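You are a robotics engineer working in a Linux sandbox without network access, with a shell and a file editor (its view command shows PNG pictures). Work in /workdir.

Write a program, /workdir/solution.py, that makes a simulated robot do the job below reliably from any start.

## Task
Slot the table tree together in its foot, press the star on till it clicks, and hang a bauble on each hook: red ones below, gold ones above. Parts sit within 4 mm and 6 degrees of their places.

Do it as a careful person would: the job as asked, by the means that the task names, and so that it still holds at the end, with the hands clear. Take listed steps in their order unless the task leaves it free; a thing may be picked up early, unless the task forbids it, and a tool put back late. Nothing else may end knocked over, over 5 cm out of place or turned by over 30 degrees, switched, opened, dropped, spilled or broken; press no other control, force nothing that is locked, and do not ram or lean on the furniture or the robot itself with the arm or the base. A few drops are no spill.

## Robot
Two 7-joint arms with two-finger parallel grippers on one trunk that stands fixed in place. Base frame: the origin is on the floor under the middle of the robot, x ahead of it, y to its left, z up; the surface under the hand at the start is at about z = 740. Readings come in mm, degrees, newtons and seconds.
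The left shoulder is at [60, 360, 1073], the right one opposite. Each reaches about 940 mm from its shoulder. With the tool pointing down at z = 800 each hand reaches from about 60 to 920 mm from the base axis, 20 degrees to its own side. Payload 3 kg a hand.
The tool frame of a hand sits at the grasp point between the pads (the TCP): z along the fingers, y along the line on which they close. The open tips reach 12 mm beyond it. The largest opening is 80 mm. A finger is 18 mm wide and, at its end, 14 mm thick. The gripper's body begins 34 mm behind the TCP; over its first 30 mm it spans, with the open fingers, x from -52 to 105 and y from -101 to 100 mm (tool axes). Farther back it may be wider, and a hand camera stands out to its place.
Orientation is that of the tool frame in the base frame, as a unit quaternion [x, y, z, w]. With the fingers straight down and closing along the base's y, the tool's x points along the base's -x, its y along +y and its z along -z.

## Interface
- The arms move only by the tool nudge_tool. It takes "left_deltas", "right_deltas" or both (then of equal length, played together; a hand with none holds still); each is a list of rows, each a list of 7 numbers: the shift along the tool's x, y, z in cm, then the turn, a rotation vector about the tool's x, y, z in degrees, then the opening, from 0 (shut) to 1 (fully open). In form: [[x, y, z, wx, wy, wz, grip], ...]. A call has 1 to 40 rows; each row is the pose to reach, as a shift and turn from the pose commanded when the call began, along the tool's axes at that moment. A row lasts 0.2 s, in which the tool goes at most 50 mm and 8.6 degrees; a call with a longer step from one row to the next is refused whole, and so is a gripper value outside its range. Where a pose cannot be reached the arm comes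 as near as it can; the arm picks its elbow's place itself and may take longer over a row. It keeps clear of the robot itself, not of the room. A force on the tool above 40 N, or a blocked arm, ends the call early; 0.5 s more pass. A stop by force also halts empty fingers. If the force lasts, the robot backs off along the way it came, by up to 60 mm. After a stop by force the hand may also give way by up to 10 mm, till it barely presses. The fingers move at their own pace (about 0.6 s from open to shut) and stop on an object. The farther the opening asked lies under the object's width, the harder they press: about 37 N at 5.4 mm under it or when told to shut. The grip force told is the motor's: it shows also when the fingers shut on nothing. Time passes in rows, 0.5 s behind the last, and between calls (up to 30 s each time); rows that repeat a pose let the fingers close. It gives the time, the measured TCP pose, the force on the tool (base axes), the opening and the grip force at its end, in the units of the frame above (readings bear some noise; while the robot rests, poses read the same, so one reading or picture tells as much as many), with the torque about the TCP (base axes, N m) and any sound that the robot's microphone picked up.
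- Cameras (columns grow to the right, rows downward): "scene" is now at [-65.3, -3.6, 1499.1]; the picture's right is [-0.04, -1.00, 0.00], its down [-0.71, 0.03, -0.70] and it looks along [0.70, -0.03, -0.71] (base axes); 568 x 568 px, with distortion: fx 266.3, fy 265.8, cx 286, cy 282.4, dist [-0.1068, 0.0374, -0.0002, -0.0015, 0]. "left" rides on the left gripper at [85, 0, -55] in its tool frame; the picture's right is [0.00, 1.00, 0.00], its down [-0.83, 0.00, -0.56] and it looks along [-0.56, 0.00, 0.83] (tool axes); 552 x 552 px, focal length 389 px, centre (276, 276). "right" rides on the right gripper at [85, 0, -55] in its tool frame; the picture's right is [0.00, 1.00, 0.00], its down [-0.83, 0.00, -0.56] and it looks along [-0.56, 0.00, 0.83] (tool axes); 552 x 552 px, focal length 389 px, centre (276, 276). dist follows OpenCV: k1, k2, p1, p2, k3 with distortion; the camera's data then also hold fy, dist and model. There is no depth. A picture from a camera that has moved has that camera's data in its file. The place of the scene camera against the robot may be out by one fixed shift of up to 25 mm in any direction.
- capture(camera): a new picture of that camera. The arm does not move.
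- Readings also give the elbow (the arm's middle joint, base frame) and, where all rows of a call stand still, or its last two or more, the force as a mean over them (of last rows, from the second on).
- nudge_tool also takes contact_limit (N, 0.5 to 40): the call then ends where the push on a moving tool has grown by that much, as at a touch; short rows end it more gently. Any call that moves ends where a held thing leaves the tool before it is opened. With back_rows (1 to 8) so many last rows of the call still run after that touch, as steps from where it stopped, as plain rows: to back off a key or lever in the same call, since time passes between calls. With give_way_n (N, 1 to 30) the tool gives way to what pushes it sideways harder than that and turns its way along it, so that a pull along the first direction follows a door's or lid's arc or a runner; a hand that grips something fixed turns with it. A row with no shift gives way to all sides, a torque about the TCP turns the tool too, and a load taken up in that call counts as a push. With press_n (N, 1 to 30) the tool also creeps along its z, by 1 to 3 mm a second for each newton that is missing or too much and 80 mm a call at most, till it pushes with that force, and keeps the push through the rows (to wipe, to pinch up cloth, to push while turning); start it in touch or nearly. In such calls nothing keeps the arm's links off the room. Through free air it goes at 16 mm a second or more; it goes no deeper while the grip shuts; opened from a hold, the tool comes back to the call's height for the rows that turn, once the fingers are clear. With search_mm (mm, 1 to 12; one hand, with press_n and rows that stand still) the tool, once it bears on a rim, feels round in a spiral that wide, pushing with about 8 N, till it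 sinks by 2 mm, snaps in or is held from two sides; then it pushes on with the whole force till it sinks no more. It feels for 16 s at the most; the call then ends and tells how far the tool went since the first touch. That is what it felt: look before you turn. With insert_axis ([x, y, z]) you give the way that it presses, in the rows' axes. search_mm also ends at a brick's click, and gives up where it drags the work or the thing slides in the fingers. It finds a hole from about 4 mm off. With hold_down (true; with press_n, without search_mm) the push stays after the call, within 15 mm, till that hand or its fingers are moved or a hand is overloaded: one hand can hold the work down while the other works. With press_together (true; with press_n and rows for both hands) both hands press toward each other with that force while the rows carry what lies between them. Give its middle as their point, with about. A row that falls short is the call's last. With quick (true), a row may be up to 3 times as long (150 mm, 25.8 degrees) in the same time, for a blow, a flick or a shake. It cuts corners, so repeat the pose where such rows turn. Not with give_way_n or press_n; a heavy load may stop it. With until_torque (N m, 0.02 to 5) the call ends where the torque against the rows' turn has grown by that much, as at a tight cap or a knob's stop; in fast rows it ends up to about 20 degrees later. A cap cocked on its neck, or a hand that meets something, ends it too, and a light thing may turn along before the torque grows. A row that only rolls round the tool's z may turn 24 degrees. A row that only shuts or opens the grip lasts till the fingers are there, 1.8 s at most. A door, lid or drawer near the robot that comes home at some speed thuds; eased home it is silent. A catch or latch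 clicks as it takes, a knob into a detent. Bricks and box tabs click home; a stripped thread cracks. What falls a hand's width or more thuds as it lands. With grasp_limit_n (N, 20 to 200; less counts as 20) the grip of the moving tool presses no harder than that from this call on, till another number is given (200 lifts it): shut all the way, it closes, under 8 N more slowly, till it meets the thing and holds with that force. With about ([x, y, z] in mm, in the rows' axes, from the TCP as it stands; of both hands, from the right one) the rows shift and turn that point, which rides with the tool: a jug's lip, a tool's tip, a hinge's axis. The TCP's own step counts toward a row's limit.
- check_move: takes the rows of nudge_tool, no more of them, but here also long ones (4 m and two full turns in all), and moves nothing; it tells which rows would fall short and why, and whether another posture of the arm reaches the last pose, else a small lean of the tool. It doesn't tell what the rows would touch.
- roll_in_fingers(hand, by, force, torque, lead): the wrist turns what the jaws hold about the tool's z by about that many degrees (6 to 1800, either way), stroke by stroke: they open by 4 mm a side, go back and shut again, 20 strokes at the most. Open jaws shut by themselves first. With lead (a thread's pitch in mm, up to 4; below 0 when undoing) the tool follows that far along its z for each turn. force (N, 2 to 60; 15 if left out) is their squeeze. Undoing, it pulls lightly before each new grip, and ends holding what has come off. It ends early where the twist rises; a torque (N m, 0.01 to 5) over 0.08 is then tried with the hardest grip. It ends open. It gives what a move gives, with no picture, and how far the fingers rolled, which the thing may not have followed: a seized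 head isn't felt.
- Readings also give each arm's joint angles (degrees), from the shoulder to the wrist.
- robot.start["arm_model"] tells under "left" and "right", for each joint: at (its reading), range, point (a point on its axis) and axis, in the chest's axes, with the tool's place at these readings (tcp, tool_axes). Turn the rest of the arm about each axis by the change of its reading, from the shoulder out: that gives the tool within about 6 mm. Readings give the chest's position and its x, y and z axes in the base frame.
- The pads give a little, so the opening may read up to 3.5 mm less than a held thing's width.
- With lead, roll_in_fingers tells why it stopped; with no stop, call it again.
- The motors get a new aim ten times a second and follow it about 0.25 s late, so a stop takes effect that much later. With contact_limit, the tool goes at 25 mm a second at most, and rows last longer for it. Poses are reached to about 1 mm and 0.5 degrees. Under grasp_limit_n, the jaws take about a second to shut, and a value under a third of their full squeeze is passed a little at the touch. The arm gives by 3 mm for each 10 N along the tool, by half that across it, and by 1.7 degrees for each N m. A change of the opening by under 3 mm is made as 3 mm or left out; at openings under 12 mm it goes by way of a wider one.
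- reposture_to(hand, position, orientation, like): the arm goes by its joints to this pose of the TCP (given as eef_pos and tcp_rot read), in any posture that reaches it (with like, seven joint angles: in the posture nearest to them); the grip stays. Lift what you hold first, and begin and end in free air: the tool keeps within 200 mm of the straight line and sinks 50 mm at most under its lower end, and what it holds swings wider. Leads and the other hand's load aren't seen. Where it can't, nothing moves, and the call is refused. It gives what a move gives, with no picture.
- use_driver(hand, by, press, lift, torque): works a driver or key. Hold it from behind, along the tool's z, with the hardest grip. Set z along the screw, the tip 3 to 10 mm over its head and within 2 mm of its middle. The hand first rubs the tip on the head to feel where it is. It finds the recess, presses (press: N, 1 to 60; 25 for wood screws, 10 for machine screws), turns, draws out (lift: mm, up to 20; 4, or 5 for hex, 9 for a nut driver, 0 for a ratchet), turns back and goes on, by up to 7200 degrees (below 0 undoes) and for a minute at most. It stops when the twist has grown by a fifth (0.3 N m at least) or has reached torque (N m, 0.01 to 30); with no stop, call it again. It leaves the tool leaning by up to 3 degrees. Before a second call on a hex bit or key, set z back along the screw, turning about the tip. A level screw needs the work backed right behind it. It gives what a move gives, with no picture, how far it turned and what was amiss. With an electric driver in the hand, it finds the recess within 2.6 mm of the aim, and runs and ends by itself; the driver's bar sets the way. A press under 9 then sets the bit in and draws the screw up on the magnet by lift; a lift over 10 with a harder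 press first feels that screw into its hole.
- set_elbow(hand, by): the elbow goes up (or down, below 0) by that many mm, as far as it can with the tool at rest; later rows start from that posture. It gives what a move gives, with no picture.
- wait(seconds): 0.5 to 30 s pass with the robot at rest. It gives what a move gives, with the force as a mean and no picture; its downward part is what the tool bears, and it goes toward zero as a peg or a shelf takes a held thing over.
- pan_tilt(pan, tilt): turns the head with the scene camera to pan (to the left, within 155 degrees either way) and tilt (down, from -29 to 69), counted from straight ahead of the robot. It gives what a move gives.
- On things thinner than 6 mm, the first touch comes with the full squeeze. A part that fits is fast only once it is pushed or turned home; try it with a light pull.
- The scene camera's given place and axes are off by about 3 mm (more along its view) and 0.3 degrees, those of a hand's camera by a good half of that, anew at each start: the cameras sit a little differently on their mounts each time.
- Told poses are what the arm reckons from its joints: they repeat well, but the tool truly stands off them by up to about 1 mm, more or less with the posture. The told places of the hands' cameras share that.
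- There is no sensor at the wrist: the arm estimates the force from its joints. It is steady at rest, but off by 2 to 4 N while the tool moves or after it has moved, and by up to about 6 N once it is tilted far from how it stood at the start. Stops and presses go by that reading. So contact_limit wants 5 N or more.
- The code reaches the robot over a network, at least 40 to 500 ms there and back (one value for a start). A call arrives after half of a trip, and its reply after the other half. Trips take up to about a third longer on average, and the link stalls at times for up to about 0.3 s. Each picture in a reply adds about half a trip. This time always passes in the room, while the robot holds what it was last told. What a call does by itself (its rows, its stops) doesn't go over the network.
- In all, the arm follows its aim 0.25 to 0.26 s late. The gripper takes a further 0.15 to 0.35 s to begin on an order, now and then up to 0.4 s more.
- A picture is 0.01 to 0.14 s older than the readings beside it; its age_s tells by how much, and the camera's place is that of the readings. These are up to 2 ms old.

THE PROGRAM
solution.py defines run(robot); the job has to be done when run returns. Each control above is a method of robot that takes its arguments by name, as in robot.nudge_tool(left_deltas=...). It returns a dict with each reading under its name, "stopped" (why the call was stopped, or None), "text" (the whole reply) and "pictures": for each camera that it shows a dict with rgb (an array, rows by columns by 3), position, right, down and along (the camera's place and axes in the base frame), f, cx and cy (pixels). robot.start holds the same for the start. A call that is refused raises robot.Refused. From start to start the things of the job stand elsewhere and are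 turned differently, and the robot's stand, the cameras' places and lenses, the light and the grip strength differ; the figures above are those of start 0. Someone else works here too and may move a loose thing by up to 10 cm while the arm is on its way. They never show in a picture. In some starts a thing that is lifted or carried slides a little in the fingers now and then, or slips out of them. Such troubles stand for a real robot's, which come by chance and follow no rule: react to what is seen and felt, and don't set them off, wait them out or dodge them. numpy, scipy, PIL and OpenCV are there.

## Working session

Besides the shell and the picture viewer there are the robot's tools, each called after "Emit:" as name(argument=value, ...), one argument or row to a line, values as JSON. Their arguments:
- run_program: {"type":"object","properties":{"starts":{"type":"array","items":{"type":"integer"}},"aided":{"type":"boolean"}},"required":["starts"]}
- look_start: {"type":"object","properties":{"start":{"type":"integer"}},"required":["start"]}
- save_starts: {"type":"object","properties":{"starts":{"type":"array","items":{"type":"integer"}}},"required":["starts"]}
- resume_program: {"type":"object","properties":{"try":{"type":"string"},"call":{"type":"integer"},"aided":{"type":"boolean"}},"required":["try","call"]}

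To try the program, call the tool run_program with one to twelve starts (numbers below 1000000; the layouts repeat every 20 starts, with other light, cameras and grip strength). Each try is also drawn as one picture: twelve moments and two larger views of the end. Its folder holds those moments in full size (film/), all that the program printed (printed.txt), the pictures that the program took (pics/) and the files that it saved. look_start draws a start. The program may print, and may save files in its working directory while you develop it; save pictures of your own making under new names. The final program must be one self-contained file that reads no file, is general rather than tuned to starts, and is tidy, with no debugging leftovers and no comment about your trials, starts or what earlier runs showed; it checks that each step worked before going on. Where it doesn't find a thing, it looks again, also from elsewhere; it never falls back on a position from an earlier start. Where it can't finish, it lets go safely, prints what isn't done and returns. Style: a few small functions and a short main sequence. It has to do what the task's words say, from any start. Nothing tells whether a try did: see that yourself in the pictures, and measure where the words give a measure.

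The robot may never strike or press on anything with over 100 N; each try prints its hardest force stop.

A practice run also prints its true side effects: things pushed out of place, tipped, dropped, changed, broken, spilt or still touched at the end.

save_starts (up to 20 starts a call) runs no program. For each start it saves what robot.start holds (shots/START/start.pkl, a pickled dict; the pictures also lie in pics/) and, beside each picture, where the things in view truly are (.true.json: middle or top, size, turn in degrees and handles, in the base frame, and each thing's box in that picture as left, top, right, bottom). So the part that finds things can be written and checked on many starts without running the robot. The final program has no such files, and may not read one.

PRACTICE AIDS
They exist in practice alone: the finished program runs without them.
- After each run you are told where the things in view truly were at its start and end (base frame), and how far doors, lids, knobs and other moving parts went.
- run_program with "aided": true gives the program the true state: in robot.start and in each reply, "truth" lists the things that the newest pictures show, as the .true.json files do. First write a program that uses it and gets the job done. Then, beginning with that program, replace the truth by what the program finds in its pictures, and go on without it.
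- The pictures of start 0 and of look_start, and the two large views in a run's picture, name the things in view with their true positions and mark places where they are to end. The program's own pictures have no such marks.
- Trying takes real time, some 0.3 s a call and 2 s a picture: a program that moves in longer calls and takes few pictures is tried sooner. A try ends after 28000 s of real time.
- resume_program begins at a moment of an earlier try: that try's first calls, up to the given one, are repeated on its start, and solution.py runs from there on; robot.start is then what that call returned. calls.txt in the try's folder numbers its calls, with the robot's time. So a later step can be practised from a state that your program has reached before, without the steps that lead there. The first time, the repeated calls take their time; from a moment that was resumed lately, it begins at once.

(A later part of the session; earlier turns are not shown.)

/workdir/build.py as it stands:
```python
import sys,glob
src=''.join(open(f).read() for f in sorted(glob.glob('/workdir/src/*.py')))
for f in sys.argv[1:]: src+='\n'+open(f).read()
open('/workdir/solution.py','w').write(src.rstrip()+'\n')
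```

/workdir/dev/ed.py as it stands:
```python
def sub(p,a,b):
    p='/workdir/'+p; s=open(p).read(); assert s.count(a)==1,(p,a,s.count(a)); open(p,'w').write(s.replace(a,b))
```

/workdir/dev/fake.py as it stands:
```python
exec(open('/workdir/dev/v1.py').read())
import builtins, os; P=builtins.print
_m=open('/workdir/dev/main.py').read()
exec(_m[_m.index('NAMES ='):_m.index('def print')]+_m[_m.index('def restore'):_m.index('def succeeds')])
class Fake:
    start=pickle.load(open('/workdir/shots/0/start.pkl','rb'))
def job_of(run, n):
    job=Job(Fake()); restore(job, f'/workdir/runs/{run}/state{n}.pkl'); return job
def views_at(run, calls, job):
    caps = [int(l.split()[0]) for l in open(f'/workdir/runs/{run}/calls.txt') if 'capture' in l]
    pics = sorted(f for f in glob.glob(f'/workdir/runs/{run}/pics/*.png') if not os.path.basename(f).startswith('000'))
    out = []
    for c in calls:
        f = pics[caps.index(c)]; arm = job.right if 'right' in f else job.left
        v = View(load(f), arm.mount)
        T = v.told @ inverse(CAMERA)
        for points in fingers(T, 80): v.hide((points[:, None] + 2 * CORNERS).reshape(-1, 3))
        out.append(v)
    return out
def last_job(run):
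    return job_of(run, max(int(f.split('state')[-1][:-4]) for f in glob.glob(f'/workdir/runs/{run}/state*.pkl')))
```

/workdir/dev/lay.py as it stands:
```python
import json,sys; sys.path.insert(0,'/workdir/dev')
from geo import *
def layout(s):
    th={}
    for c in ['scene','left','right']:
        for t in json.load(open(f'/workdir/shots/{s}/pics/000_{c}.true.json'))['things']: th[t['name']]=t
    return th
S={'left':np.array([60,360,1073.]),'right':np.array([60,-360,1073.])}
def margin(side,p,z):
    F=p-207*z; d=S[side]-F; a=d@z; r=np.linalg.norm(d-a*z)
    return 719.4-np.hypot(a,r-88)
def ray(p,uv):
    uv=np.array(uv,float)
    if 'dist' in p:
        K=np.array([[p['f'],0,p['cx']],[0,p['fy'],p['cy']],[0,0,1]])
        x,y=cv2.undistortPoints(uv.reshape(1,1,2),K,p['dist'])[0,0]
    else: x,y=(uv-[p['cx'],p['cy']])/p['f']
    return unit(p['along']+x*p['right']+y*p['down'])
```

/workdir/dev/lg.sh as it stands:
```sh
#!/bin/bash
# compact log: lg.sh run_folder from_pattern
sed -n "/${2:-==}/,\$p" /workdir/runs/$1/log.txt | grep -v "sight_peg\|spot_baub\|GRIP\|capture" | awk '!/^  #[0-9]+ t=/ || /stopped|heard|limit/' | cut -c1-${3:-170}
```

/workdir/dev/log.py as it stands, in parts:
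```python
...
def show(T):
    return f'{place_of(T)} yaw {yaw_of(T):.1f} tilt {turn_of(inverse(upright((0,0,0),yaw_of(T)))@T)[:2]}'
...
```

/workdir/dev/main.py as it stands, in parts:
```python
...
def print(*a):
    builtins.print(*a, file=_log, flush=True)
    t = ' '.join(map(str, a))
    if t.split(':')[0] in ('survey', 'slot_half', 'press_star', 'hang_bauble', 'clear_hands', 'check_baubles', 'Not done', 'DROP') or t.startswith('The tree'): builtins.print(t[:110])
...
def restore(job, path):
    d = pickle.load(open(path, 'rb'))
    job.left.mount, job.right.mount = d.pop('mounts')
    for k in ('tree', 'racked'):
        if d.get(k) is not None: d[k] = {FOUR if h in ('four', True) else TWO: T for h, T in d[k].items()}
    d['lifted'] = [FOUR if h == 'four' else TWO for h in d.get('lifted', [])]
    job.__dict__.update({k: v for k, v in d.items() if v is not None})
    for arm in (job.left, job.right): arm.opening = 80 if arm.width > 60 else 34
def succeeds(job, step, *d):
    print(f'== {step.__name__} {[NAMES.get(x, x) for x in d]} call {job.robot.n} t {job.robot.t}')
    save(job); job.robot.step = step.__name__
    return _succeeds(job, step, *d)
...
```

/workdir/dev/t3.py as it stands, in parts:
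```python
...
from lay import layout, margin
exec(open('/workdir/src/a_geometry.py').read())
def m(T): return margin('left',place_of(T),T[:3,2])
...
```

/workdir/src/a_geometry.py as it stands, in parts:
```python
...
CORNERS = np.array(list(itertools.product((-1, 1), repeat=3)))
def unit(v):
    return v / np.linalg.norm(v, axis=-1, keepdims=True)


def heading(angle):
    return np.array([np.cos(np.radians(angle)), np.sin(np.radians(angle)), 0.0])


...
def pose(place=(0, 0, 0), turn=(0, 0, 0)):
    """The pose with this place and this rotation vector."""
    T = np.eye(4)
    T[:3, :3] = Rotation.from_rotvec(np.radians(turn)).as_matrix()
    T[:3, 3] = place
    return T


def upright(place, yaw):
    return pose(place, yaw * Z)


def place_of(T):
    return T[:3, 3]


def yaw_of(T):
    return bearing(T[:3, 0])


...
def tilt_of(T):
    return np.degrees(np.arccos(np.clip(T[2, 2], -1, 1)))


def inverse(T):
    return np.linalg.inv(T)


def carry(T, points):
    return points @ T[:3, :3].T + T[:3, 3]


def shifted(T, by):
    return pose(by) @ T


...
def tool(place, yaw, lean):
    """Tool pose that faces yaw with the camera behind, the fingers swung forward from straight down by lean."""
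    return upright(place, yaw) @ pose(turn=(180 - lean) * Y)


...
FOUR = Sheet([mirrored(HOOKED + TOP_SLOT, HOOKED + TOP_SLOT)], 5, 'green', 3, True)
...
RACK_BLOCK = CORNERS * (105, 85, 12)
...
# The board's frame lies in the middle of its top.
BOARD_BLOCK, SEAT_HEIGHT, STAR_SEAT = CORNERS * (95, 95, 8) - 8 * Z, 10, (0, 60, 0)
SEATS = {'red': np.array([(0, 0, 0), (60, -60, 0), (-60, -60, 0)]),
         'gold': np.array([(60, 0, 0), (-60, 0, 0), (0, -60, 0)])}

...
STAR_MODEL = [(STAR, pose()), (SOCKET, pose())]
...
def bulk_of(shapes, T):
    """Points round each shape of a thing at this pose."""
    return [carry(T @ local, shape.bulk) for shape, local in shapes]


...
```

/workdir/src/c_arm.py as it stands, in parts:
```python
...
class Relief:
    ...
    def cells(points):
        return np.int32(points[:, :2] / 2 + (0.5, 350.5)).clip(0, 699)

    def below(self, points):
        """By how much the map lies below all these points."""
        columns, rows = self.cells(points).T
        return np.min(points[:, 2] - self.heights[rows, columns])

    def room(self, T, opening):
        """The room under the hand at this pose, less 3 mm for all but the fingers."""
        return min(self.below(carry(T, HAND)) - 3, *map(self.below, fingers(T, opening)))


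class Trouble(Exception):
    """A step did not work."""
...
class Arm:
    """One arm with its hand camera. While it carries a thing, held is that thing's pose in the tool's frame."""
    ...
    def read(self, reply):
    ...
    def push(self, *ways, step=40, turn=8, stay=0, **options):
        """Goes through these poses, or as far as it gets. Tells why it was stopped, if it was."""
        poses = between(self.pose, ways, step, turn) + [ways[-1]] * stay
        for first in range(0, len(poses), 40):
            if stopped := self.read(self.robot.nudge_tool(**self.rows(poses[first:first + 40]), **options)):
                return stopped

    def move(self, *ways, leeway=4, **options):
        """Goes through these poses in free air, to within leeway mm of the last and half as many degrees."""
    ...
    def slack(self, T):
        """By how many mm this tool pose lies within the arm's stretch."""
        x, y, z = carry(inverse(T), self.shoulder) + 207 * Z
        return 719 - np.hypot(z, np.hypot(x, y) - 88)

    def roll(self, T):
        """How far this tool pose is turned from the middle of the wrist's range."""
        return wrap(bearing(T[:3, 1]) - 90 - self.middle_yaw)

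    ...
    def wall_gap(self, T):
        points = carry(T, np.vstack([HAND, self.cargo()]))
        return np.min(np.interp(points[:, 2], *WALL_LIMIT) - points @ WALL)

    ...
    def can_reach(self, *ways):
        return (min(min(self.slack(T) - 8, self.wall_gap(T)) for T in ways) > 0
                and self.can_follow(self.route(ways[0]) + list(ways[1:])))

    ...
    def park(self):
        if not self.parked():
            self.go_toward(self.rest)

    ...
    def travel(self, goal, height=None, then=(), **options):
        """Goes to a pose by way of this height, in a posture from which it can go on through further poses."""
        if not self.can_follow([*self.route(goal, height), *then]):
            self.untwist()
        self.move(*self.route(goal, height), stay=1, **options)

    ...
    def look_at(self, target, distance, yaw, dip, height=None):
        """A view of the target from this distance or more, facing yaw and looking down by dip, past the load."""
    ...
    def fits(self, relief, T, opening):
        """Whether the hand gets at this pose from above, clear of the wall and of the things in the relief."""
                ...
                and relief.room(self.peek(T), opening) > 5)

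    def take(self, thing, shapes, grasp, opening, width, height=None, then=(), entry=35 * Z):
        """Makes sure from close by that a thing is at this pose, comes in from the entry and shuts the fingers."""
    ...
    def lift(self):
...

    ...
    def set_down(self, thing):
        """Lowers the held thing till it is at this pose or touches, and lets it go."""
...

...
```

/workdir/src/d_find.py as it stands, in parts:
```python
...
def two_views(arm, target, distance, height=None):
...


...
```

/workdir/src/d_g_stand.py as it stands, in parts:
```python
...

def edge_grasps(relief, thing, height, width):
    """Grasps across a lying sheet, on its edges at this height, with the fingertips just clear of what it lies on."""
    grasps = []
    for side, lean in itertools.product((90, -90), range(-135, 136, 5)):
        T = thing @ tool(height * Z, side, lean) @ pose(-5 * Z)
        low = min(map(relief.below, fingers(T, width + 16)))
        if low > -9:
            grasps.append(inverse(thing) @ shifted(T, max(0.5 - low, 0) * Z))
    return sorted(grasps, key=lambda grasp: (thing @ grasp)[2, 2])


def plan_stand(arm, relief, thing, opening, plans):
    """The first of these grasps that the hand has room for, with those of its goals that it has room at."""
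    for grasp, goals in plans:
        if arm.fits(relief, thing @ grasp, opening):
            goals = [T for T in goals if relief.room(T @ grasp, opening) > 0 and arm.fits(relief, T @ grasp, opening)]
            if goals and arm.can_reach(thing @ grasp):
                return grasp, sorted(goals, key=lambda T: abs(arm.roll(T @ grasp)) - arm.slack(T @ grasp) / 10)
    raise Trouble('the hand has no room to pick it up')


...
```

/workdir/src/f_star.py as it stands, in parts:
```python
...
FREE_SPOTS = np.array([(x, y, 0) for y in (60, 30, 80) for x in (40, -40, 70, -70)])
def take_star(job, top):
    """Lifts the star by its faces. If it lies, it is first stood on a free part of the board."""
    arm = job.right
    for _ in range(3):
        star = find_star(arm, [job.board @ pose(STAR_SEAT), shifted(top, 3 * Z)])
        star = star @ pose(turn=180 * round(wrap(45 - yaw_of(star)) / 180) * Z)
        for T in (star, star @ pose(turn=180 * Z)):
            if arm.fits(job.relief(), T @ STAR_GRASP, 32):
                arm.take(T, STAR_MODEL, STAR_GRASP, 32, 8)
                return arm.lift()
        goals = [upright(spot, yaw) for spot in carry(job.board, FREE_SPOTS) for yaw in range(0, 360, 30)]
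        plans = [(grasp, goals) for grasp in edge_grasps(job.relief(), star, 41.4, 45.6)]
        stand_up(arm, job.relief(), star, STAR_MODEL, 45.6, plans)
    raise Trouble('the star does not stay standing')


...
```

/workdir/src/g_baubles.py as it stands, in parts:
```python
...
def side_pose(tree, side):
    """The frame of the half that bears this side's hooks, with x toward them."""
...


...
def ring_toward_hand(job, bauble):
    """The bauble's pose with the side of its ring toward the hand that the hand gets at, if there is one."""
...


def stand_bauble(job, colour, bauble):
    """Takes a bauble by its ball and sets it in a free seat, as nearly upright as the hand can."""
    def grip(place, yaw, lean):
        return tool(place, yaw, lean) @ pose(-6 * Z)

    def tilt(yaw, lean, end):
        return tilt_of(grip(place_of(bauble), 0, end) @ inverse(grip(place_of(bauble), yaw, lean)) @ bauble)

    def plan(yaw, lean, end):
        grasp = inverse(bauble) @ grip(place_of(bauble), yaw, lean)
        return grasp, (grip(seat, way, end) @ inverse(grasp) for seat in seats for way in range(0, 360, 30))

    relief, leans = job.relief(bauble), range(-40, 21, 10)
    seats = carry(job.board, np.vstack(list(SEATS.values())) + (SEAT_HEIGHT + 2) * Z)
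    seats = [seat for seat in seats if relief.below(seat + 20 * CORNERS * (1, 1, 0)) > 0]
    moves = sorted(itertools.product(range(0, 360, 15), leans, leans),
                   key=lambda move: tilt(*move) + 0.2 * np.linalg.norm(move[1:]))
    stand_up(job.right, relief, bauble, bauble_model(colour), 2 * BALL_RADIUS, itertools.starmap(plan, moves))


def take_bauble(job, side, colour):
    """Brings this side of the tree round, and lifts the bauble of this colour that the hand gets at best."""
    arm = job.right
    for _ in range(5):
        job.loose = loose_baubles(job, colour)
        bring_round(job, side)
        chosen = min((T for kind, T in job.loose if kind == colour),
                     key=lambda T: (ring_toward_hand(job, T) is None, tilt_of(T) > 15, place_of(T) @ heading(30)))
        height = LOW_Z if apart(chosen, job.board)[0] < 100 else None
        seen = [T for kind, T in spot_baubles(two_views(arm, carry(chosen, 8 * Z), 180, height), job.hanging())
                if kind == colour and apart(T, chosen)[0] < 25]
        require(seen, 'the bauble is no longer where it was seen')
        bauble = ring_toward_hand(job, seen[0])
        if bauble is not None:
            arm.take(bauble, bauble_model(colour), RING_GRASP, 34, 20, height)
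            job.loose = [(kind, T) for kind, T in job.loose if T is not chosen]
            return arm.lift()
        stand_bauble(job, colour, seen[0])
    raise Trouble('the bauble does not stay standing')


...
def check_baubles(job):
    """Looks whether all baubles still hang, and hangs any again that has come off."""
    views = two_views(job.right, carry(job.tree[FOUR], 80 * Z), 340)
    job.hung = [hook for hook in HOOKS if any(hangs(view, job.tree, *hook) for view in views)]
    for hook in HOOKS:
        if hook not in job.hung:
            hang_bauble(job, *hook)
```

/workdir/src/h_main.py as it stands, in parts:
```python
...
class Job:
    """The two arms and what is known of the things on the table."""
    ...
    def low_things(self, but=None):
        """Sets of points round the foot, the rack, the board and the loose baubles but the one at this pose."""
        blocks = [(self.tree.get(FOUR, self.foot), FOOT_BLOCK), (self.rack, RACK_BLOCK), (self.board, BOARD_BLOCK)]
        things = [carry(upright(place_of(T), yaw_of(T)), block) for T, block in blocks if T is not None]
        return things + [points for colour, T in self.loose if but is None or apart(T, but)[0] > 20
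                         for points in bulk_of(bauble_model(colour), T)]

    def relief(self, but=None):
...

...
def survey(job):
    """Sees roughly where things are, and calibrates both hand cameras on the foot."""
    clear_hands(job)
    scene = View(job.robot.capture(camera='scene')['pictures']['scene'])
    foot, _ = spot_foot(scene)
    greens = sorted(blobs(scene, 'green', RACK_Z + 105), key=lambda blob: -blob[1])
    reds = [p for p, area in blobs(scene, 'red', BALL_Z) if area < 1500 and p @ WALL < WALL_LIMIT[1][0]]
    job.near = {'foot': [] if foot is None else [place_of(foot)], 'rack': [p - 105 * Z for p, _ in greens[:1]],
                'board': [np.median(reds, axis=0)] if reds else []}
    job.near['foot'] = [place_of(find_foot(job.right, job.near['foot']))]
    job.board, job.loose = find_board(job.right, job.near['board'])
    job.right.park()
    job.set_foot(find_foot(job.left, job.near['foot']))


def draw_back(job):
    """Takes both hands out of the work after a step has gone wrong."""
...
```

View /workdir/pics/tmp.png

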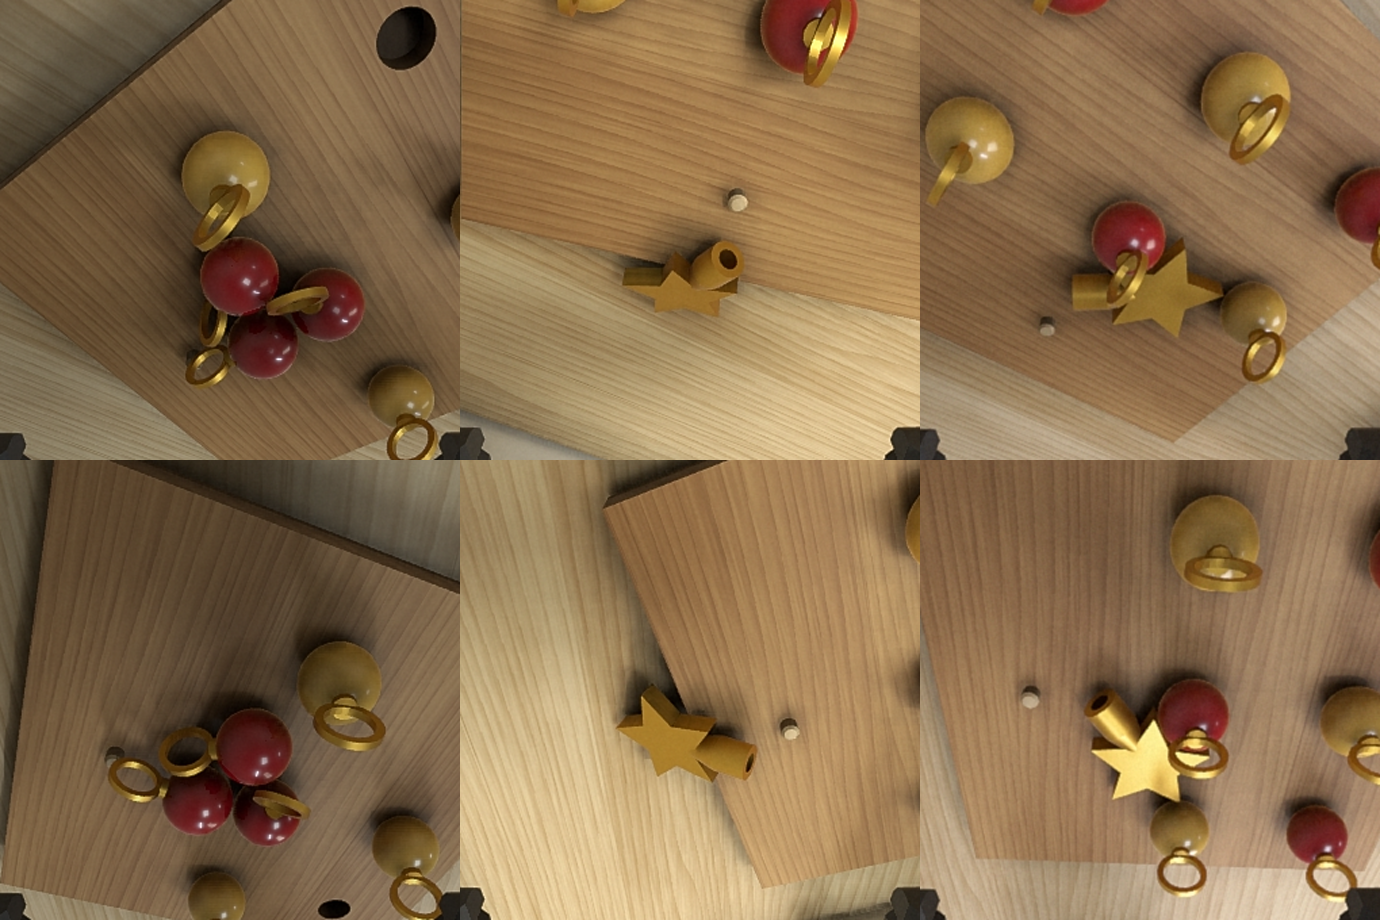

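```bash
cd /workdir && sed -n 312,358p runs/042_start24/log.txt | grep -v capture | cut -c1-190; python - <<'EOF'
exec(open('/workdir/dev/fake.py').read())
job=last_job('042_start24'); P(show(job.board)); P(carry(job.board,np.vstack(list(SEATS.values()))))
EOF
```

```text
  spot_baubles r[ 586. -199.  769.]y-161t89 r[ 521. -145.  769.]y107t101 r[603. -94. 766.]y31t4 g[ 629. -149.  766.]y33t5 g[ 521. -200.  765.]y-148t4 g[ 549. -120.  766.]y-139t3
  #316 t=474.3 r 10  p=[581.5, -93.8, 866.0] F=[0.4, 0.4, 1.3] w=79.9 q=[-33, 47, 64, 118, -59, 52, 67] 
  #319 t=477.6 r 11  p=[590.1, -113.8, 867.1] F=[-1.4, -2.7, 0.7] w=79.9 q=[-41, 55, 70, 118, -64, 56, 9] 
  spot_baubles r[ 522. -145.  768.]y-70t101 r[ 587. -200.  768.]y-170t56 r[604. -95. 765.]y33t2 g[ 630. -149.  765.]y33t5 g[ 550. -121.  766.]y-39t76
  #323 t=484.6 r 19  p=[603.3, -94.3, 830.1] F=[-1.0, -1.5, 0.9] w=42.1 q=[-29, 54, 60, 111, -60, 54, 42] 
  fit46 take red n=1 share=0.85 [604.  -94.5 765.3] yaw 33.2 tilt [ 2.4 -0.6]
  #325 t=486.2 r 3  p=[604.2, -94.8, 807.0] F=[-1.8, -0.7, -0.7] w=42.1 q=[-26, 54, 56, 110, -59, 51, 61] 
  #326 t=488.6 r 9 {'contact_limit': 10} p=[604.6, -94.9, 771.1] F=[2.0, -0.3, 0.6] w=42.1 q=[-24, 57, 52, 108, -62, 49, 62] 
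  #327 GRIP right w=24.3 t=490.5 p=[604.7, -95.0, 771.1]
  #327 t=490.5 r 4  p=[604.7, -95.0, 771.1] F=[2.0, -0.3, 0.6] w=24.3 q=[-24, 57, 52, 108, -62, 49, 62] 
  #328 t=492.2 r 5  p=[604.0, -95.4, 831.1] F=[-1.0, -1.9, -0.7] w=24.3 q=[-28, 51, 58, 111, -57, 52, 60] 
  #331 t=499.0 r 29  p=[522.8, -199.2, 816.3] F=[0.8, -1.3, 10.7] w=24.3 q=[-57, 61, 73, 132, -77, 59, -23] 
  #332 t=500.3 r 22 {'contact_limit': 6} p=[523.1, -198.9, 816.2] F=[1.6, -1.0, 1.9] w=24.3 q=[-57, 61, 73, 132, -77, 59, -23] stopped in row 3 (right hand): the force on the tool changed by
  #333 t=502.1 r 4  p=[523.0, -199.5, 816.3] F=[1.7, -1.7, 1.6] w=40.2 q=[-57, 61, 73, 132, -77, 59, -23] 
  #334 t=503.4 r 3  p=[522.9, -200.2, 861.4] F=[1.0, -0.5, 1.0] w=40.2 q=[-61, 59, 80, 133, -72, 62, -25] 
  #336 t=509.3 r 25  p=[469.0, -158.9, 958.8] F=[0.1, -0.4, -0.1] w=79.9 q=[-77, 29, 103, 143, -42, 49, 66] 
  #339 t=513.0 r 13  p=[503.0, -255.3, 958.3] F=[-1.1, -2.3, -0.4] w=79.9 q=[-84, 52, 98, 141, -59, 62, 6] 
  spot_baubles r[ 554. -189.  769.]y-151t68 r[ 521. -145.  769.]y107t100 r[ 587. -199.  768.]y18t87 g[ 629. -148.  765.]y-146t6 g[ 549. -120.  766.]y-140t3 g[ 521. -199.  765.]y-152t5
  #342 t=518.3 r 10  p=[507.0, -141.2, 859.7] F=[0.1, -1.6, -0.7] w=79.9 q=[-48, 41, 71, 135, -63, 46, 72] 
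  #345 t=521.6 r 11  p=[515.2, -160.8, 859.9] F=[0.8, -0.8, 0.4] w=79.9 q=[-56, 50, 76, 135, -68, 50, 14] 
  spot_baubles r[ 556. -189.  767.]y-153t64 r[ 522. -145.  768.]y-71t101 r[ 588. -199.  768.]y20t88 g[ 630. -149.  765.]y123t60 g[ 550. -120.  765.]y38t3 g[ 522. -200.  766.]y-148t4
  #349 t=531.3 r 31  p=[533.3, -145.8, 832.5] F=[0.1, -1.9, 1.3] w=42.1 q=[-50, 79, 81, 121, -75, 80, -108] 
  fit47 take red n=1 share=0.85 [ 521.8 -145.1  767.9] yaw -71.2 tilt [-99.7 -23.9]
  #351 t=532.8 r 3  p=[522.7, -144.0, 809.0] F=[-0.1, -2.7, 0.9] w=42.1 q=[-49, 80, 79, 121, -78, 81, -126] 
  #352 t=535.3 r 9 {'contact_limit': 10} p=[522.6, -144.4, 774.3] F=[1.0, -0.4, 0.1] w=42.1 q=[-47, 81, 75, 120, -81, 78, -126] 
  #353 GRIP right w=24.3 t=537.4 p=[522.7, -144.5, 773.8]
  #353 t=537.4 r 4  p=[522.7, -144.5, 773.8] F=[0.0, -0.7, 0.5] w=24.3 q=[-47, 81, 75, 120, -81, 78, -126] 
  #354 t=539.0 r 5  p=[523.3, -145.6, 833.3] F=[2.4, -2.3, 1.4] w=24.3 q=[-50, 78, 82, 122, -76, 82, -126] 
  #357 t=546.5 r 32  p=[550.5, -115.5, 815.2] F=[0.2, -2.1, 10.9] w=24.3 q=[-12, 57, 58, 104, -71, 95, -15] 
  #358 t=547.5 r 2  p=[550.2, -116.8, 815.1] F=[0.9, -2.3, 17.4] w=24.3 q=[-13, 57, 58, 104, -71, 95, -15] 
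  #359 t=548.8 r 23 {'contact_limit': 6} p=[550.1, -117.2, 815.2] F=[0.8, -0.7, 4.5] w=24.3 q=[-12, 57, 58, 104, -70, 94, -14] stopped in row 3 (right hand): the force on the tool changed by
  #360 t=550.6 r 4  p=[550.1, -118.3, 815.1] F=[0.2, -1.2, 2.2] w=40.2 q=[-13, 57, 58, 104, -70, 94, -15] 
  #361 t=551.9 r 3  p=[549.8, -90.0, 849.6] F=[1.1, -2.6, 1.7] w=40.2 q=[-10, 55, 60, 101, -67, 98, -16] 
  #363 t=557.4 r 23  p=[469.2, -158.9, 958.8] F=[-1.0, -0.8, -0.5] w=79.9 q=[-77, 28, 103, 143, -41, 48, 65] 
  #366 t=561.1 r 13  p=[503.3, -255.6, 958.2] F=[0.9, -3.4, -1.4] w=79.9 q=[-84, 52, 98, 141, -58, 62, 6] 
  spot_baubles r[ 587. -199.  769.]y-162t88 r[ 556. -202.  768.]y-120t100 r[ 574. -175.  767.]y-172t54 g[ 629. -149.  766.]y-146t6 g[ 549. -120.  766.]y-138t4 g[ 521. -200.  766.]y-147t4
  #369 t=566.3 r 11  p=[539.9, -201.7, 859.1] F=[-0.3, -1.1, -0.9] w=79.9 q=[-54, 40, 70, 134, -62, 46, 71] 
[ 576.4 -174.9  756. ] yaw -154.0 tilt [0. 0.]
[[ 576.4 -174.9  756. ]
 [ 496.2 -147.3  756. ]
 [ 604.1  -94.7  756. ]
 [ 522.5 -201.2  756. ]
 [ 630.4 -148.6  756. ]
 [ 550.1 -121.   756. ]]
```

```bash
cd /workdir && for s in 20 21 23 24; do echo --$s; grep -n "spot_anyhow\|find_star\|DROP\|^press\|GRIP\|heard\|^==" runs/042_start$s/log.txt | sed -n '/DROP: press/,/== hang/p' | cut -c1-130 | head -14; done; grep -n "peg\|PEG" dev/lay.py dev/lib0.py | head
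```

```text
--20
162:DROP: press_star call 159 from [ 560.1 -226.   815.3]
164:  #161 GRIP right w=0.0 t=281.4 p=[559.4, -225.8, 881.6]
166:press_star: the held thing left the tool
182:  fit28 find_star gold n=2 share=0.78 [ 560.  -226.   755.4] yaw -121.8 tilt [1.  0.4]
188:  #191 GRIP right w=7.9 t=330.6 p=[558.9, -225.2, 791.6]
211:  #203 t=351.1 r 15 {'contact_limit': 6} p=[731.5, -46.4, 981.9] F=[1.3, -0.9, 1.6] w=7.9 q=[36, 32, -10, 91, -12, 43, 51] hea
217:== hang_bauble ['far', 'red'] call 208 t 361.5
--21
206:DROP: press_star call 213 from [ 569.8 -135.7  803.4]
208:  #215 GRIP right w=0.0 t=345.0 p=[569.8, -135.6, 883.3]
210:press_star: the held thing left the tool
226:  fit29 find_star gold n=2 share=0.70 [ 570.4 -135.   756.1] yaw -97.8 tilt [0.9 0.2]
232:  #245 GRIP right w=8.0 t=386.4 p=[570.0, -135.5, 792.3]
255:  #257 t=404.2 r 17 {'contact_limit': 6} p=[702.3, 11.8, 982.8] F=[1.3, 0.7, 0.7] w=8.0 q=[44, 33, -14, 91, -9, 42, 49] heard:
261:== hang_bauble ['far', 'red'] call 262 t 413.1
--23
167:DROP: press_star call 165 from [ 496.7 -153.4  958.2]
169:  #167 GRIP right w=0.0 t=241.2 p=[496.8, -153.6, 1060.1]
171:press_star: the held thing left the tool
187:  fit28 find_star gold n=2 share=0.69 [ 497.3 -154.6  755.8] yaw -119.3 tilt [ 0.7 -0.1]
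193:  #197 GRIP right w=8.0 t=281.0 p=[497.8, -153.8, 792.1]
218:  #210 t=300.2 r 9 {'press_n': 15, 'insert_axis': [0.3405157470599456, -0.00015186074369798186, 0.9402388010194653]} p=[753.2,
223:== hang_bauble ['far', 'red'] call 215 t 309.1
--24
154:DROP: press_star call 155 from [ 602.3 -229.   816.1]
156:  #157 GRIP right w=0.0 t=232.1 p=[602.9, -229.3, 882.0]
158:press_star: the held thing left the tool
174:  fit28 find_star gold n=2 share=0.68 [ 600.7 -229.1  756.2] yaw -152.8 tilt [-0.5 -0.7]
180:  #187 GRIP right w=8.1 t=276.5 p=[601.8, -228.8, 792.3]
205:  #200 t=295.9 r 9 {'press_n': 15, 'insert_axis': [0.34835953322017604, 0.0045022621268191315, 0.937350182829428]} p=[722.3, 1
210:== hang_bauble ['far', 'red'] call 205 t 305.0
```

```bash
cd /workdir && cp -r src src_bak3 && cat > /tmp/e.py <<'EOF'
exec(open('/workdir/dev/ed.py').read())
s=open('src/d_g_stand.py').read()
a=s.index("def plan_stand")
s=s[:a]+'''def push_aside(job, relief, bulk):
    """Pushes a thing that is hemmed in a little way into the open, with the shut fingertips."""
    def crowding(way):
        around = middle * (1, 1, 0) + 30 * heading(way) + (points[:, 2].min() + 6) * Z + DISC
        return np.mean(relief.over(around) < 0) - 0.15 * heading(way) @ unit(inland - middle)

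    arm, middle, points = job.right, bulk[0].mean(axis=0), np.vstack(bulk)
    inland = (place_of(job.board) + place_of(job.foot)) / 2
    for way, (turn, reach) in itertools.product(sorted(range(0, 360, 15), key=crowding), FINGERTIP_SIDES):
        behind = np.max((middle - points) @ heading(way))
        start, there, end = (tool(middle + (ahead - reach) * heading(way), way + turn, 0)
                             for ahead in (-behind - 4, 0, 14))
        rise = 1.5 - min(relief.room(start, 0), relief.room(there, 0))
        start, end = shifted(start, rise * Z), shifted(end, rise * Z)
        if rise < 16 and arm.fits(relief, start, 0) and arm.can_reach(start, end):
            arm.opening = 0
            arm.travel(shifted(start, 50 * Z), then=[start, end])
            if not arm.push(start, step=5, stay=1, contact_limit=8):
                arm.push(end, step=2, contact_limit=8)
            return arm.move(shifted(arm.pose, 50 * Z), step=15)
    raise Trouble('the hand has no room to pick it up')


def stand_up(job, relief, thing, shapes, width, plans):
    """Takes a thing that has fallen and sets it down anew. A plan is a grasp with the poses that it may go to."""
    arm, opening = job.right, width + 16
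    for grasp, goals in plans:
        if not arm.fits(relief, thing @ grasp, opening):
            continue
        goals = [T for T in goals if arm.fits(relief, T @ grasp, opening)]
        if goals and arm.can_reach(thing @ grasp):
            arm.take(thing, shapes, grasp, opening, width)
            arm.lift()
            goals.sort(key=lambda T: abs(arm.roll(T @ grasp)) - arm.slack(T @ grasp) / 10)
            return arm.set_down(next((T for T in goals[:40] if arm.can_reach(T @ inverse(arm.held))), goals[0]))
    push_aside(job, relief, bulk_of(shapes, thing))


'''
s=s.replace('''def edge_grasps''','''DISC = np.array([radius * heading(angle) for radius in (10, 25, 40) for angle in range(0, 360, 20)])
FINGERTIP_SIDES = [(0, 9), (180, 9), (90, 14), (-90, 14)]


def edge_grasps''',1)
open('src/d_g_stand.py','w').write(s)
sub('src/c_arm.py','''    def below(self, points):
        """By how much the map lies below all these points."""
        columns, rows = self.cells(points).T
        return np.min(points[:, 2] - self.heights[rows, columns])
''','''    def over(self, points):
        """How high these points are over the map."""
        columns, rows = self.cells(points).T
        return points[:, 2] - self.heights[rows, columns]

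    def below(self, points):
        return self.over(points).min()
''')
sub('src/f_star.py','stand_up(arm, job.relief()','stand_up(job, job.relief()')
sub('src/f_star.py','''    for _ in range(3):
        star = find_star''','''    for _ in range(5):
        star = find_star''')
sub('src/g_baubles.py','stand_up(job.right, relief','stand_up(job, relief')
sub('src/g_baubles.py','relief.below(seat + 20 * CORNERS * (1, 1, 0)) > 0','relief.below(seat + DISC / 2) > 0')
sub('src/g_baubles.py','''        chosen = min((T for kind, T in job.loose if kind == colour),
                     key=lambda T: (ring_toward_hand(job, T) is None, tilt_of(T) > 15, place_of(T) @ heading(30)))
''','''        chosen = min((T for kind, T in job.loose if kind == colour), key=bother)
''')
sub('src/g_baubles.py','''    arm = job.right
    for _ in range(5):
        job.loose = loose''','''    def bother(bauble):
        free, standing = ring_toward_hand(job, bauble) is not None, tilt_of(bauble) < 15
        return not free, standing != free, place_of(bauble) @ heading(30)

    arm = job.right
    for _ in range(6):
        job.loose = loose''')
sub('src/g_baubles.py','''    views = two_views(job.right, carry(job.tree[FOUR], 80 * Z), 340)
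''','''    job.right.park()
    yaw = yaw_of(side_pose(job.tree, 'left')) + 180
    views = [job.left.look_at(carry(job.tree[FOUR], 80 * Z), 320, yaw + aside, 30) for aside in (-15, 15)]
    job.left.park()
''')
sub('src/a_geometry.py','''BOARD_BLOCK, SEAT_HEIGHT, STAR_SEAT = CORNERS * (95, 95, 8) - 8 * Z, 10, (0, 60, 0)
''','''BOARD_BLOCK, SEAT_HEIGHT, STAR_SEAT = CORNERS * (95, 95, 8) - 8 * Z, 10, (0, 60, 0)
BOARD_PEG = CORNERS * (3, 3, 12) + STAR_SEAT
''')
sub('src/h_main.py','''(self.rack, RACK_BLOCK), (self.board, BOARD_BLOCK)]''','''(self.rack, RACK_BLOCK),
                  (self.board, BOARD_BLOCK), (self.board, BOARD_PEG)]''')
EOF
python /tmp/e.py
cat > dev/v6.py <<'EOF'
exec(open('/workdir/dev/fake.py').read())
import time
class Stop(Exception): pass
def tr(self,goal,*a,**k): P('   travel',show(goal), [place_of(T) for T in k.get('then',[])]); raise Stop
Arm.can_reach=lambda self,*w: min(min(self.slack(T) - 8, self.wall_gap(T)) for T in w) > 0
Arm.travel=tr
for run,star in (('042_start27',upright((618.2,-193.9,771.3),46.2)@pose(turn=(116.7,4.5,0))),('042_start31',upright((555.5,-198.8,759),176.9)@pose(turn=(81.8,-1.3,0)))):
    job=last_job(run); P(run, carry(star,34*Z))
    goals = [upright(spot, yaw) for spot in carry(job.board, FREE_SPOTS) for yaw in range(0, 360, 30)]
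    plans = [(grasp, goals) for grasp in edge_grasps(job.relief(), star, 41.4, 45.6)]
    t=time.time()
    try: stand_up(job, job.relief(), star, STAR_MODEL, 45.6, plans)
    except (Stop,Trouble) as e: P(repr(e), time.time()-t)
job=last_job('042_start24')
for c,T in job.loose:
    if c=='red':
        P(show(T)); t=time.time()
        try: stand_bauble(job,c,T)
        except (Stop,Trouble) as e: P(repr(e), time.time()-t)
EOF
python dev/v6.py
```

```text
042_start27 [ 640.9 -214.   756. ]
   travel [ 604.7 -223.7  819.5] yaw -165.0 tilt [180.   0.] [array([ 604.7, -223.7,  769.5]), array([ 645.7, -212.8,  769.5])]
Stop() 0.11993074417114258
042_start31 [ 557.9 -165.2  763.8]
   travel [ 538.8 -132.1  819.5] yaw -150.0 tilt [180.   0.] [array([ 538.8, -132.1,  769.5]), array([ 557.9, -165.2,  769.5])]
Stop() 0.022785425186157227
[ 555.9 -201.4  768.4] yaw 59.1 tilt [96.1 15.8]
   travel [ 567.3 -243.9  824.5] yaw 15.0 tilt [180.   0.] [array([ 567.3, -243.9,  774.5]), array([ 555.9, -201.4,  774.5])]
Stop() 0.27564144134521484
[ 586.6 -198.3  769.3] yaw 18.2 tilt [87.3 -1.4]
   travel [ 620.8 -232.5  831.5] yaw 45.0 tilt [-180.    0.] [array([ 620.8, -232.5,  781.5]), array([ 586.6, -198.3,  781.5])]
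Stop() 0.32683277130126953
[ 574.5 -174.   766.8] yaw -171.6 tilt [-17.3  51. ]
   travel [ 570.9 -184.8  831.8] yaw -110.0 tilt [179.3  -0. ] []
Stop() 0.1407623291015625
```

```bash
cd /workdir && cat > dev/res.sh <<'EOF'
#!/bin/bash
# res.sh RUN N 'steps python list' [extra files]
cat > /tmp/res.py <<EOT
def _run(robot):
    job = Job(robot); restore(job, '/workdir/runs/$1/state$2.pkl')
    for step in $3:
        if not succeeds(job, *step): builtins.print('FAILED', step[0].__name__); break
    succeeds(job, clear_hands)
EOT
cd /workdir; python build.py dev/log.py dev/main.py /tmp/res.py "${@:4}"
EOF
chmod +x dev/res.sh; dev/res.sh 042_start27 364 '[(press_star,)]'
```

```text
(no output)
```

Emit:
resume_program(
  try="042_start27",
  call=364,
  aided=true,
)

```text
start 27: the program ran to its end; ended at 896 s after 120 calls; force stops 0; side effects: none; picture: runs/043_start27/film.png
truly, at the start (base frame, mm): tree foot middle [677.0, 4.0, 750.0], turned -114.0 degrees; four-hook tree half middle [930.0, 73.0, 844.0], turned -146.0 degrees; two-hook tree half middle [904.0, 152.0, 850.0], turned -146.0 degrees; hanging bauble middle [525.0, -77.0, 776.0], turned -118.0 degrees; hanging bauble middle [549.0, -158.0, 776.0], turned -118.0 degrees; hanging bauble middle [496.0, -130.0, 776.0], turned -118.0 degrees; hanging bauble middle [577.0, -105.0, 776.0], turned -118.0 degrees; hanging bauble middle [468.0, -182.0, 776.0], turned -118.0 degrees; hanging bauble middle [521.0, -211.0, 776.0], turned -118.0 degrees; tree star middle [602.0, -187.0, 785.0], turned 152.0 degrees; bauble board middle [549.0, -158.0, 751.0], turned -118.0 degrees
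truly, at the end (base frame, mm): tree foot middle [677.0, 4.0, 750.0], turned -114.0 degrees; four-hook tree half middle [677.0, 4.0, 846.0], turned -114.0 degrees; two-hook tree half middle [667.0, 9.0, 852.0], turned 156.0 degrees; hanging bauble middle [525.0, -77.0, 776.0], turned -118.0 degrees; hanging bauble middle [549.0, -158.0, 776.0], turned -118.0 degrees; hanging bauble middle [497.0, -130.0, 776.0], turned -118.0 degrees; hanging bauble middle [578.0, -106.0, 776.0], turned -118.0 degrees; hanging bauble middle [468.0, -183.0, 776.0], turned -118.0 degrees; hanging bauble middle [521.0, -211.0, 776.0], turned -118.0 degrees; tree star middle [677.0, 4.0, 975.0], turned -99.0 degrees; bauble board middle [549.0, -158.0, 751.0], turned -118.0 degrees
```

```bash
cd /workdir && dev/lg.sh 043_start27 == 150 | grep -v "fit_halves" | head -50; grep -n GRIP runs/043_start27/log.txt; dev/res.sh 042_start31 304 '[(press_star,)]'
```

```text
== press_star [] call 0 t 665.5
  fit1 find_star gold n=2 share=0.04 [ 605.9 -184.7  756.2] yaw -115.1 tilt [-0.1 -0.2]
  fit2 find_star gold n=2 share=0.08 [679.3   3.1 949.8] yaw -6.9 tilt [0.1 0. ]
  spot_anyhow 0.44 [ 623.8 -187.5  761.9] yaw -148.5 tilt [-109.7    7.2]
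  spot_anyhow 0.54 [ 619.  -192.7  769.2] yaw -139.2 tilt [-115.6    0.8]
  #31 t=720.8 r 11 {'contact_limit': 8} p=[606.3, -224.2, 769.7] F=[-0.9, 0.9, -0.1] w=0.0 q=[-2, 34, 14, 122, -18, 26, 12] 
  #32 t=725.7 r 20 {'contact_limit': 8} p=[644.5, -214.3, 769.8] F=[-1.2, -0.2, 0.0] w=0.0 q=[-1, 39, 14, 113, -18, 30, 11] 
  fit3 find_star gold n=2 share=0.03 [ 606.  -185.6  756.2] yaw -116.4 tilt [-0.1 -0.1]
  fit4 find_star gold n=2 share=0.08 [679.6   3.3 949.8] yaw -7.1 tilt [ 0.1 -0. ]
  spot_anyhow 0.59 [ 653.6 -187.5  743.4] yaw 39.0 tilt [ 44.8 -51.5]
  spot_anyhow 0.68 [ 647.3 -187.5  749.9] yaw -153.9 tilt [-93.3   3. ]
  fit5 take gold n=1 share=0.53 [ 647.3 -187.5  749.9] yaw 26.1 tilt [93.3 -3. ]
  #60 t=776.1 r 9 {'contact_limit': 10} p=[666.0, -225.7, 756.3] F=[-1.3, -1.0, 2.2] w=62.0 q=[-13, 45, 24, 110, -16, 29, -98] 
  #66 t=794.9 r 21 {'contact_limit': 6} p=[539.1, -241.6, 799.0] F=[-0.2, 2.3, 1.5] w=44.4 q=[-72, 98, 48, 114, -131, -29, -170] stopped in row 21 (ri
  #69 check right hand would fall short: row 17, 18, 19, 20, 21, 22, 23 (row 17: joint 5, 6 at its end (1 is at the shoulder); short by 3.0 mm and 146
  #70 check right hand would fall short: row 17, 18, 19, 20 (row 17: joint 5, 6 at its end (1 is at the shoulder); short by 5.0 mm and 129.0 degrees; 
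  #74 reposture right 811.2 [10.1, -0.3, 28.2, 117.5, 0.3, 62.7, 18.3] None
  fit6 find_star gold n=2 share=0.03 [ 602.7 -183.4  756.3] yaw -118.0 tilt [ 0. -0.]
  fit7 find_star gold n=2 share=0.08 [679.4   3.1 949.8] yaw -6.7 tilt [ 0.1 -0. ]
  spot_anyhow 0.39 [ 569.  -241.3  787.6] yaw -125.0 tilt [100.3 -22.6]
  spot_anyhow 0.66 [ 543.7 -231.7  757.1] yaw -35.0 tilt [-0.  -0.4]
  fit8 take gold n=1 share=0.64 [ 543.6 -231.5  757. ] yaw -35.0 tilt [-0.  -0.4]
  #99 t=856.3 r 8 {'contact_limit': 10} p=[543.4, -231.5, 793.6] F=[-1.2, 1.2, -0.7] w=32.2 q=[-18, 27, 30, 135, -80, 27, 118] 
  fit9 line_up_star gold n=1 share=0.61 [677.2   3.2 976.6] yaw -9.4 tilt [0.  0.8]
way [  1.5  -0.3 -30. ] 0.3427966895755448
  fit14 line_up_star gold n=1 share=0.58 [678.5   3.2 966.7] yaw -9.4 tilt [0.1 0.4]
way [  0.1  -0.2 -20.2] 0.5534122775297914
  #112 t=878.4 r 16 {'contact_limit': 6} p=[678.2, 4.0, 984.7] F=[-0.2, 0.6, 1.1] w=8.0 q=[-3, 35, 43, 95, -49, 51, 71] stopped in row 16 (right hand)
star depth 2.239720054271743
  #113 t=881.2 r 9 {'press_n': 15, 'insert_axis': [0.3475752875442651, -0.0006920463671065656, 0.9376518226721192]} p=[678.5, 4.8, 983.6] F=[-1.0, 0.7
== clear_hands [] call 118 t 891.6
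28:  #30 GRIP right w=0.0 t=717.8 p=[606.0, -224.4, 818.7]
59:  #61 GRIP right w=44.6 t=778.2 p=[666.0, -225.4, 755.9]
96:  #100 GRIP right w=8.0 t=858.4 p=[543.5, -231.6, 793.1]
```

Emit:
resume_program(
  try="042_start31",
  call=304,
  aided=true,
)

```text
start 31: the program ran to its end; ended at 646 s after 176 calls; force stops 0; side effects: none; picture: runs/044_start31/film.png
truly, at the start (base frame, mm): tree foot middle [728.0, -4.0, 750.0], turned -158.0 degrees; four-hook tree half middle [944.0, 93.0, 844.0], turned -105.0 degrees; two-hook tree half middle [872.0, 134.0, 850.0], turned -105.0 degrees; hanging bauble middle [528.0, -88.0, 776.0], turned -134.0 degrees; hanging bauble middle [530.0, -173.0, 776.0], turned -134.0 degrees; hanging bauble middle [487.0, -131.0, 776.0], turned -134.0 degrees; hanging bauble middle [572.0, -129.0, 776.0], turned -134.0 degrees; hanging bauble middle [446.0, -175.0, 776.0], turned -134.0 degrees; hanging bauble middle [489.0, -216.0, 776.0], turned -134.0 degrees; tree star middle [574.0, -214.0, 785.0], turned 136.0 degrees; bauble board middle [530.0, -173.0, 751.0], turned -134.0 degrees
truly, at the end (base frame, mm): tree foot middle [728.0, -4.0, 750.0], turned -158.0 degrees; four-hook tree half middle [727.0, -5.0, 846.0], turned -158.0 degrees; two-hook tree half middle [724.0, 5.0, 852.0], turned 112.0 degrees; hanging bauble middle [529.0, -88.0, 776.0], turned -134.0 degrees; hanging bauble middle [531.0, -173.0, 776.0], turned -132.0 degrees; hanging bauble middle [487.0, -132.0, 776.0], turned -134.0 degrees; hanging bauble middle [690.0, -70.0, 751.0], turned 6.0 degrees; hanging bauble middle [446.0, -175.0, 776.0], turned -134.0 degrees; hanging bauble middle [489.0, -217.0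, 776.0], turned -134.0 degrees; tree star middle [565.0, -123.0, 762.0], turned -118.0 degrees; bauble board middle [531.0, -173.0, 751.0], turned -134.0 degrees
press_star: the hand has no room to pick it up
press_star: the hand has no room to pick it up
press_star: the hand has no room to pick it up
press_star: the hand has no room to pick it up
FAILED press_star
```

```bash
cd /workdir && dev/lg.sh 044_start31 == 150 | grep -v "fit_halves\|find_star" | head -50; grep -n GRIP runs/044_start31/log.txt; python - <<'EOF'
import cv2,glob,numpy as np
f=sorted(glob.glob('/workdir/runs/044_start31/pics/*right.png'))
print(len(f))
ims=[cv2.resize(cv2.imread(x)[60:400,106:446],(340,340),interpolation=cv2.INTER_CUBIC) for x in f[8:24:2]]
cv2.imwrite('/workdir/pics/tmp.png',np.vstack([np.hstack(ims[:4]),np.hstack(ims[4:8])]))
EOF
```

```text
== press_star [] call 0 t 404.3
  spot_anyhow 0.71 [ 558.6 -198.3  753.3] yaw -5.9 tilt [-79.5  -4.2]
  spot_anyhow 0.58 [ 554.8 -199.6  759.8] yaw -10.2 tilt [-86.7 -18.5]
  #31 t=448.2 r 12 {'contact_limit': 8} p=[546.5, -216.9, 769.5] F=[-1.0, -0.9, 1.4] w=0.0 q=[19, 28, -2, 134, 3, 18, -151] 
  #32 t=454.2 r 27 {'contact_limit': 8} p=[561.0, -166.5, 769.3] F=[-1.3, -1.7, -0.4] w=0.0 q=[24, 31, -3, 128, 4, 22, -147] 
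  spot_anyhow 0.57 [ 579.5 -142.4  745.8] yaw 165.7 tilt [28.3 49.3]
  spot_anyhow 0.54 [ 571.4 -151.9  759. ] yaw 13.5 tilt [-86.9  -6.4]
press_star: the hand has no room to pick it up
  #64 reposture right 501.9 [15.6, -0.2, 22.7, 117.4, 0.2, 62.9, 18.0] None
  spot_anyhow 0.66 [ 564.4 -151.5  775.9] yaw -171.1 tilt [103.5  11.6]
  spot_anyhow 0.57 [ 570.  -151.6  759.6] yaw 9.2 tilt [-82.2 -21.8]
press_star: the hand has no room to pick it up
  #106 reposture right 554.9 [31.1, -0.3, 7.2, 117.5, 0.2, 62.7, 18.4] None
  spot_anyhow 0.61 [ 565.7 -151.7  766.7] yaw -33.5 tilt [-10.9 -53.4]
  spot_anyhow 0.56 [ 571.3 -151.9  759.6] yaw -166.8 tilt [88.7  8. ]
press_star: the hand has no room to pick it up
  #145 reposture right 605.2 [46.1, -0.3, -7.7, 117.6, -0.2, 62.7, 18.6] None
  spot_anyhow 0.61 [ 574.9 -149.3  753.6] yaw 11.5 tilt [-82.1  -5. ]
  spot_anyhow 0.39 [ 635.1 -122.6  810.3] yaw 99.4 tilt [139.9 -15.6]
  spot_anyhow 0.55 [ 570.6 -151.5  758.4] yaw 10.5 tilt [-88.2  -4.1]
press_star: the hand has no room to pick it up
== clear_hands [] call 174 t 639.8
28:  #30 GRIP right w=0.0 t=445.3 p=[546.6, -217.6, 819.5]
45
```

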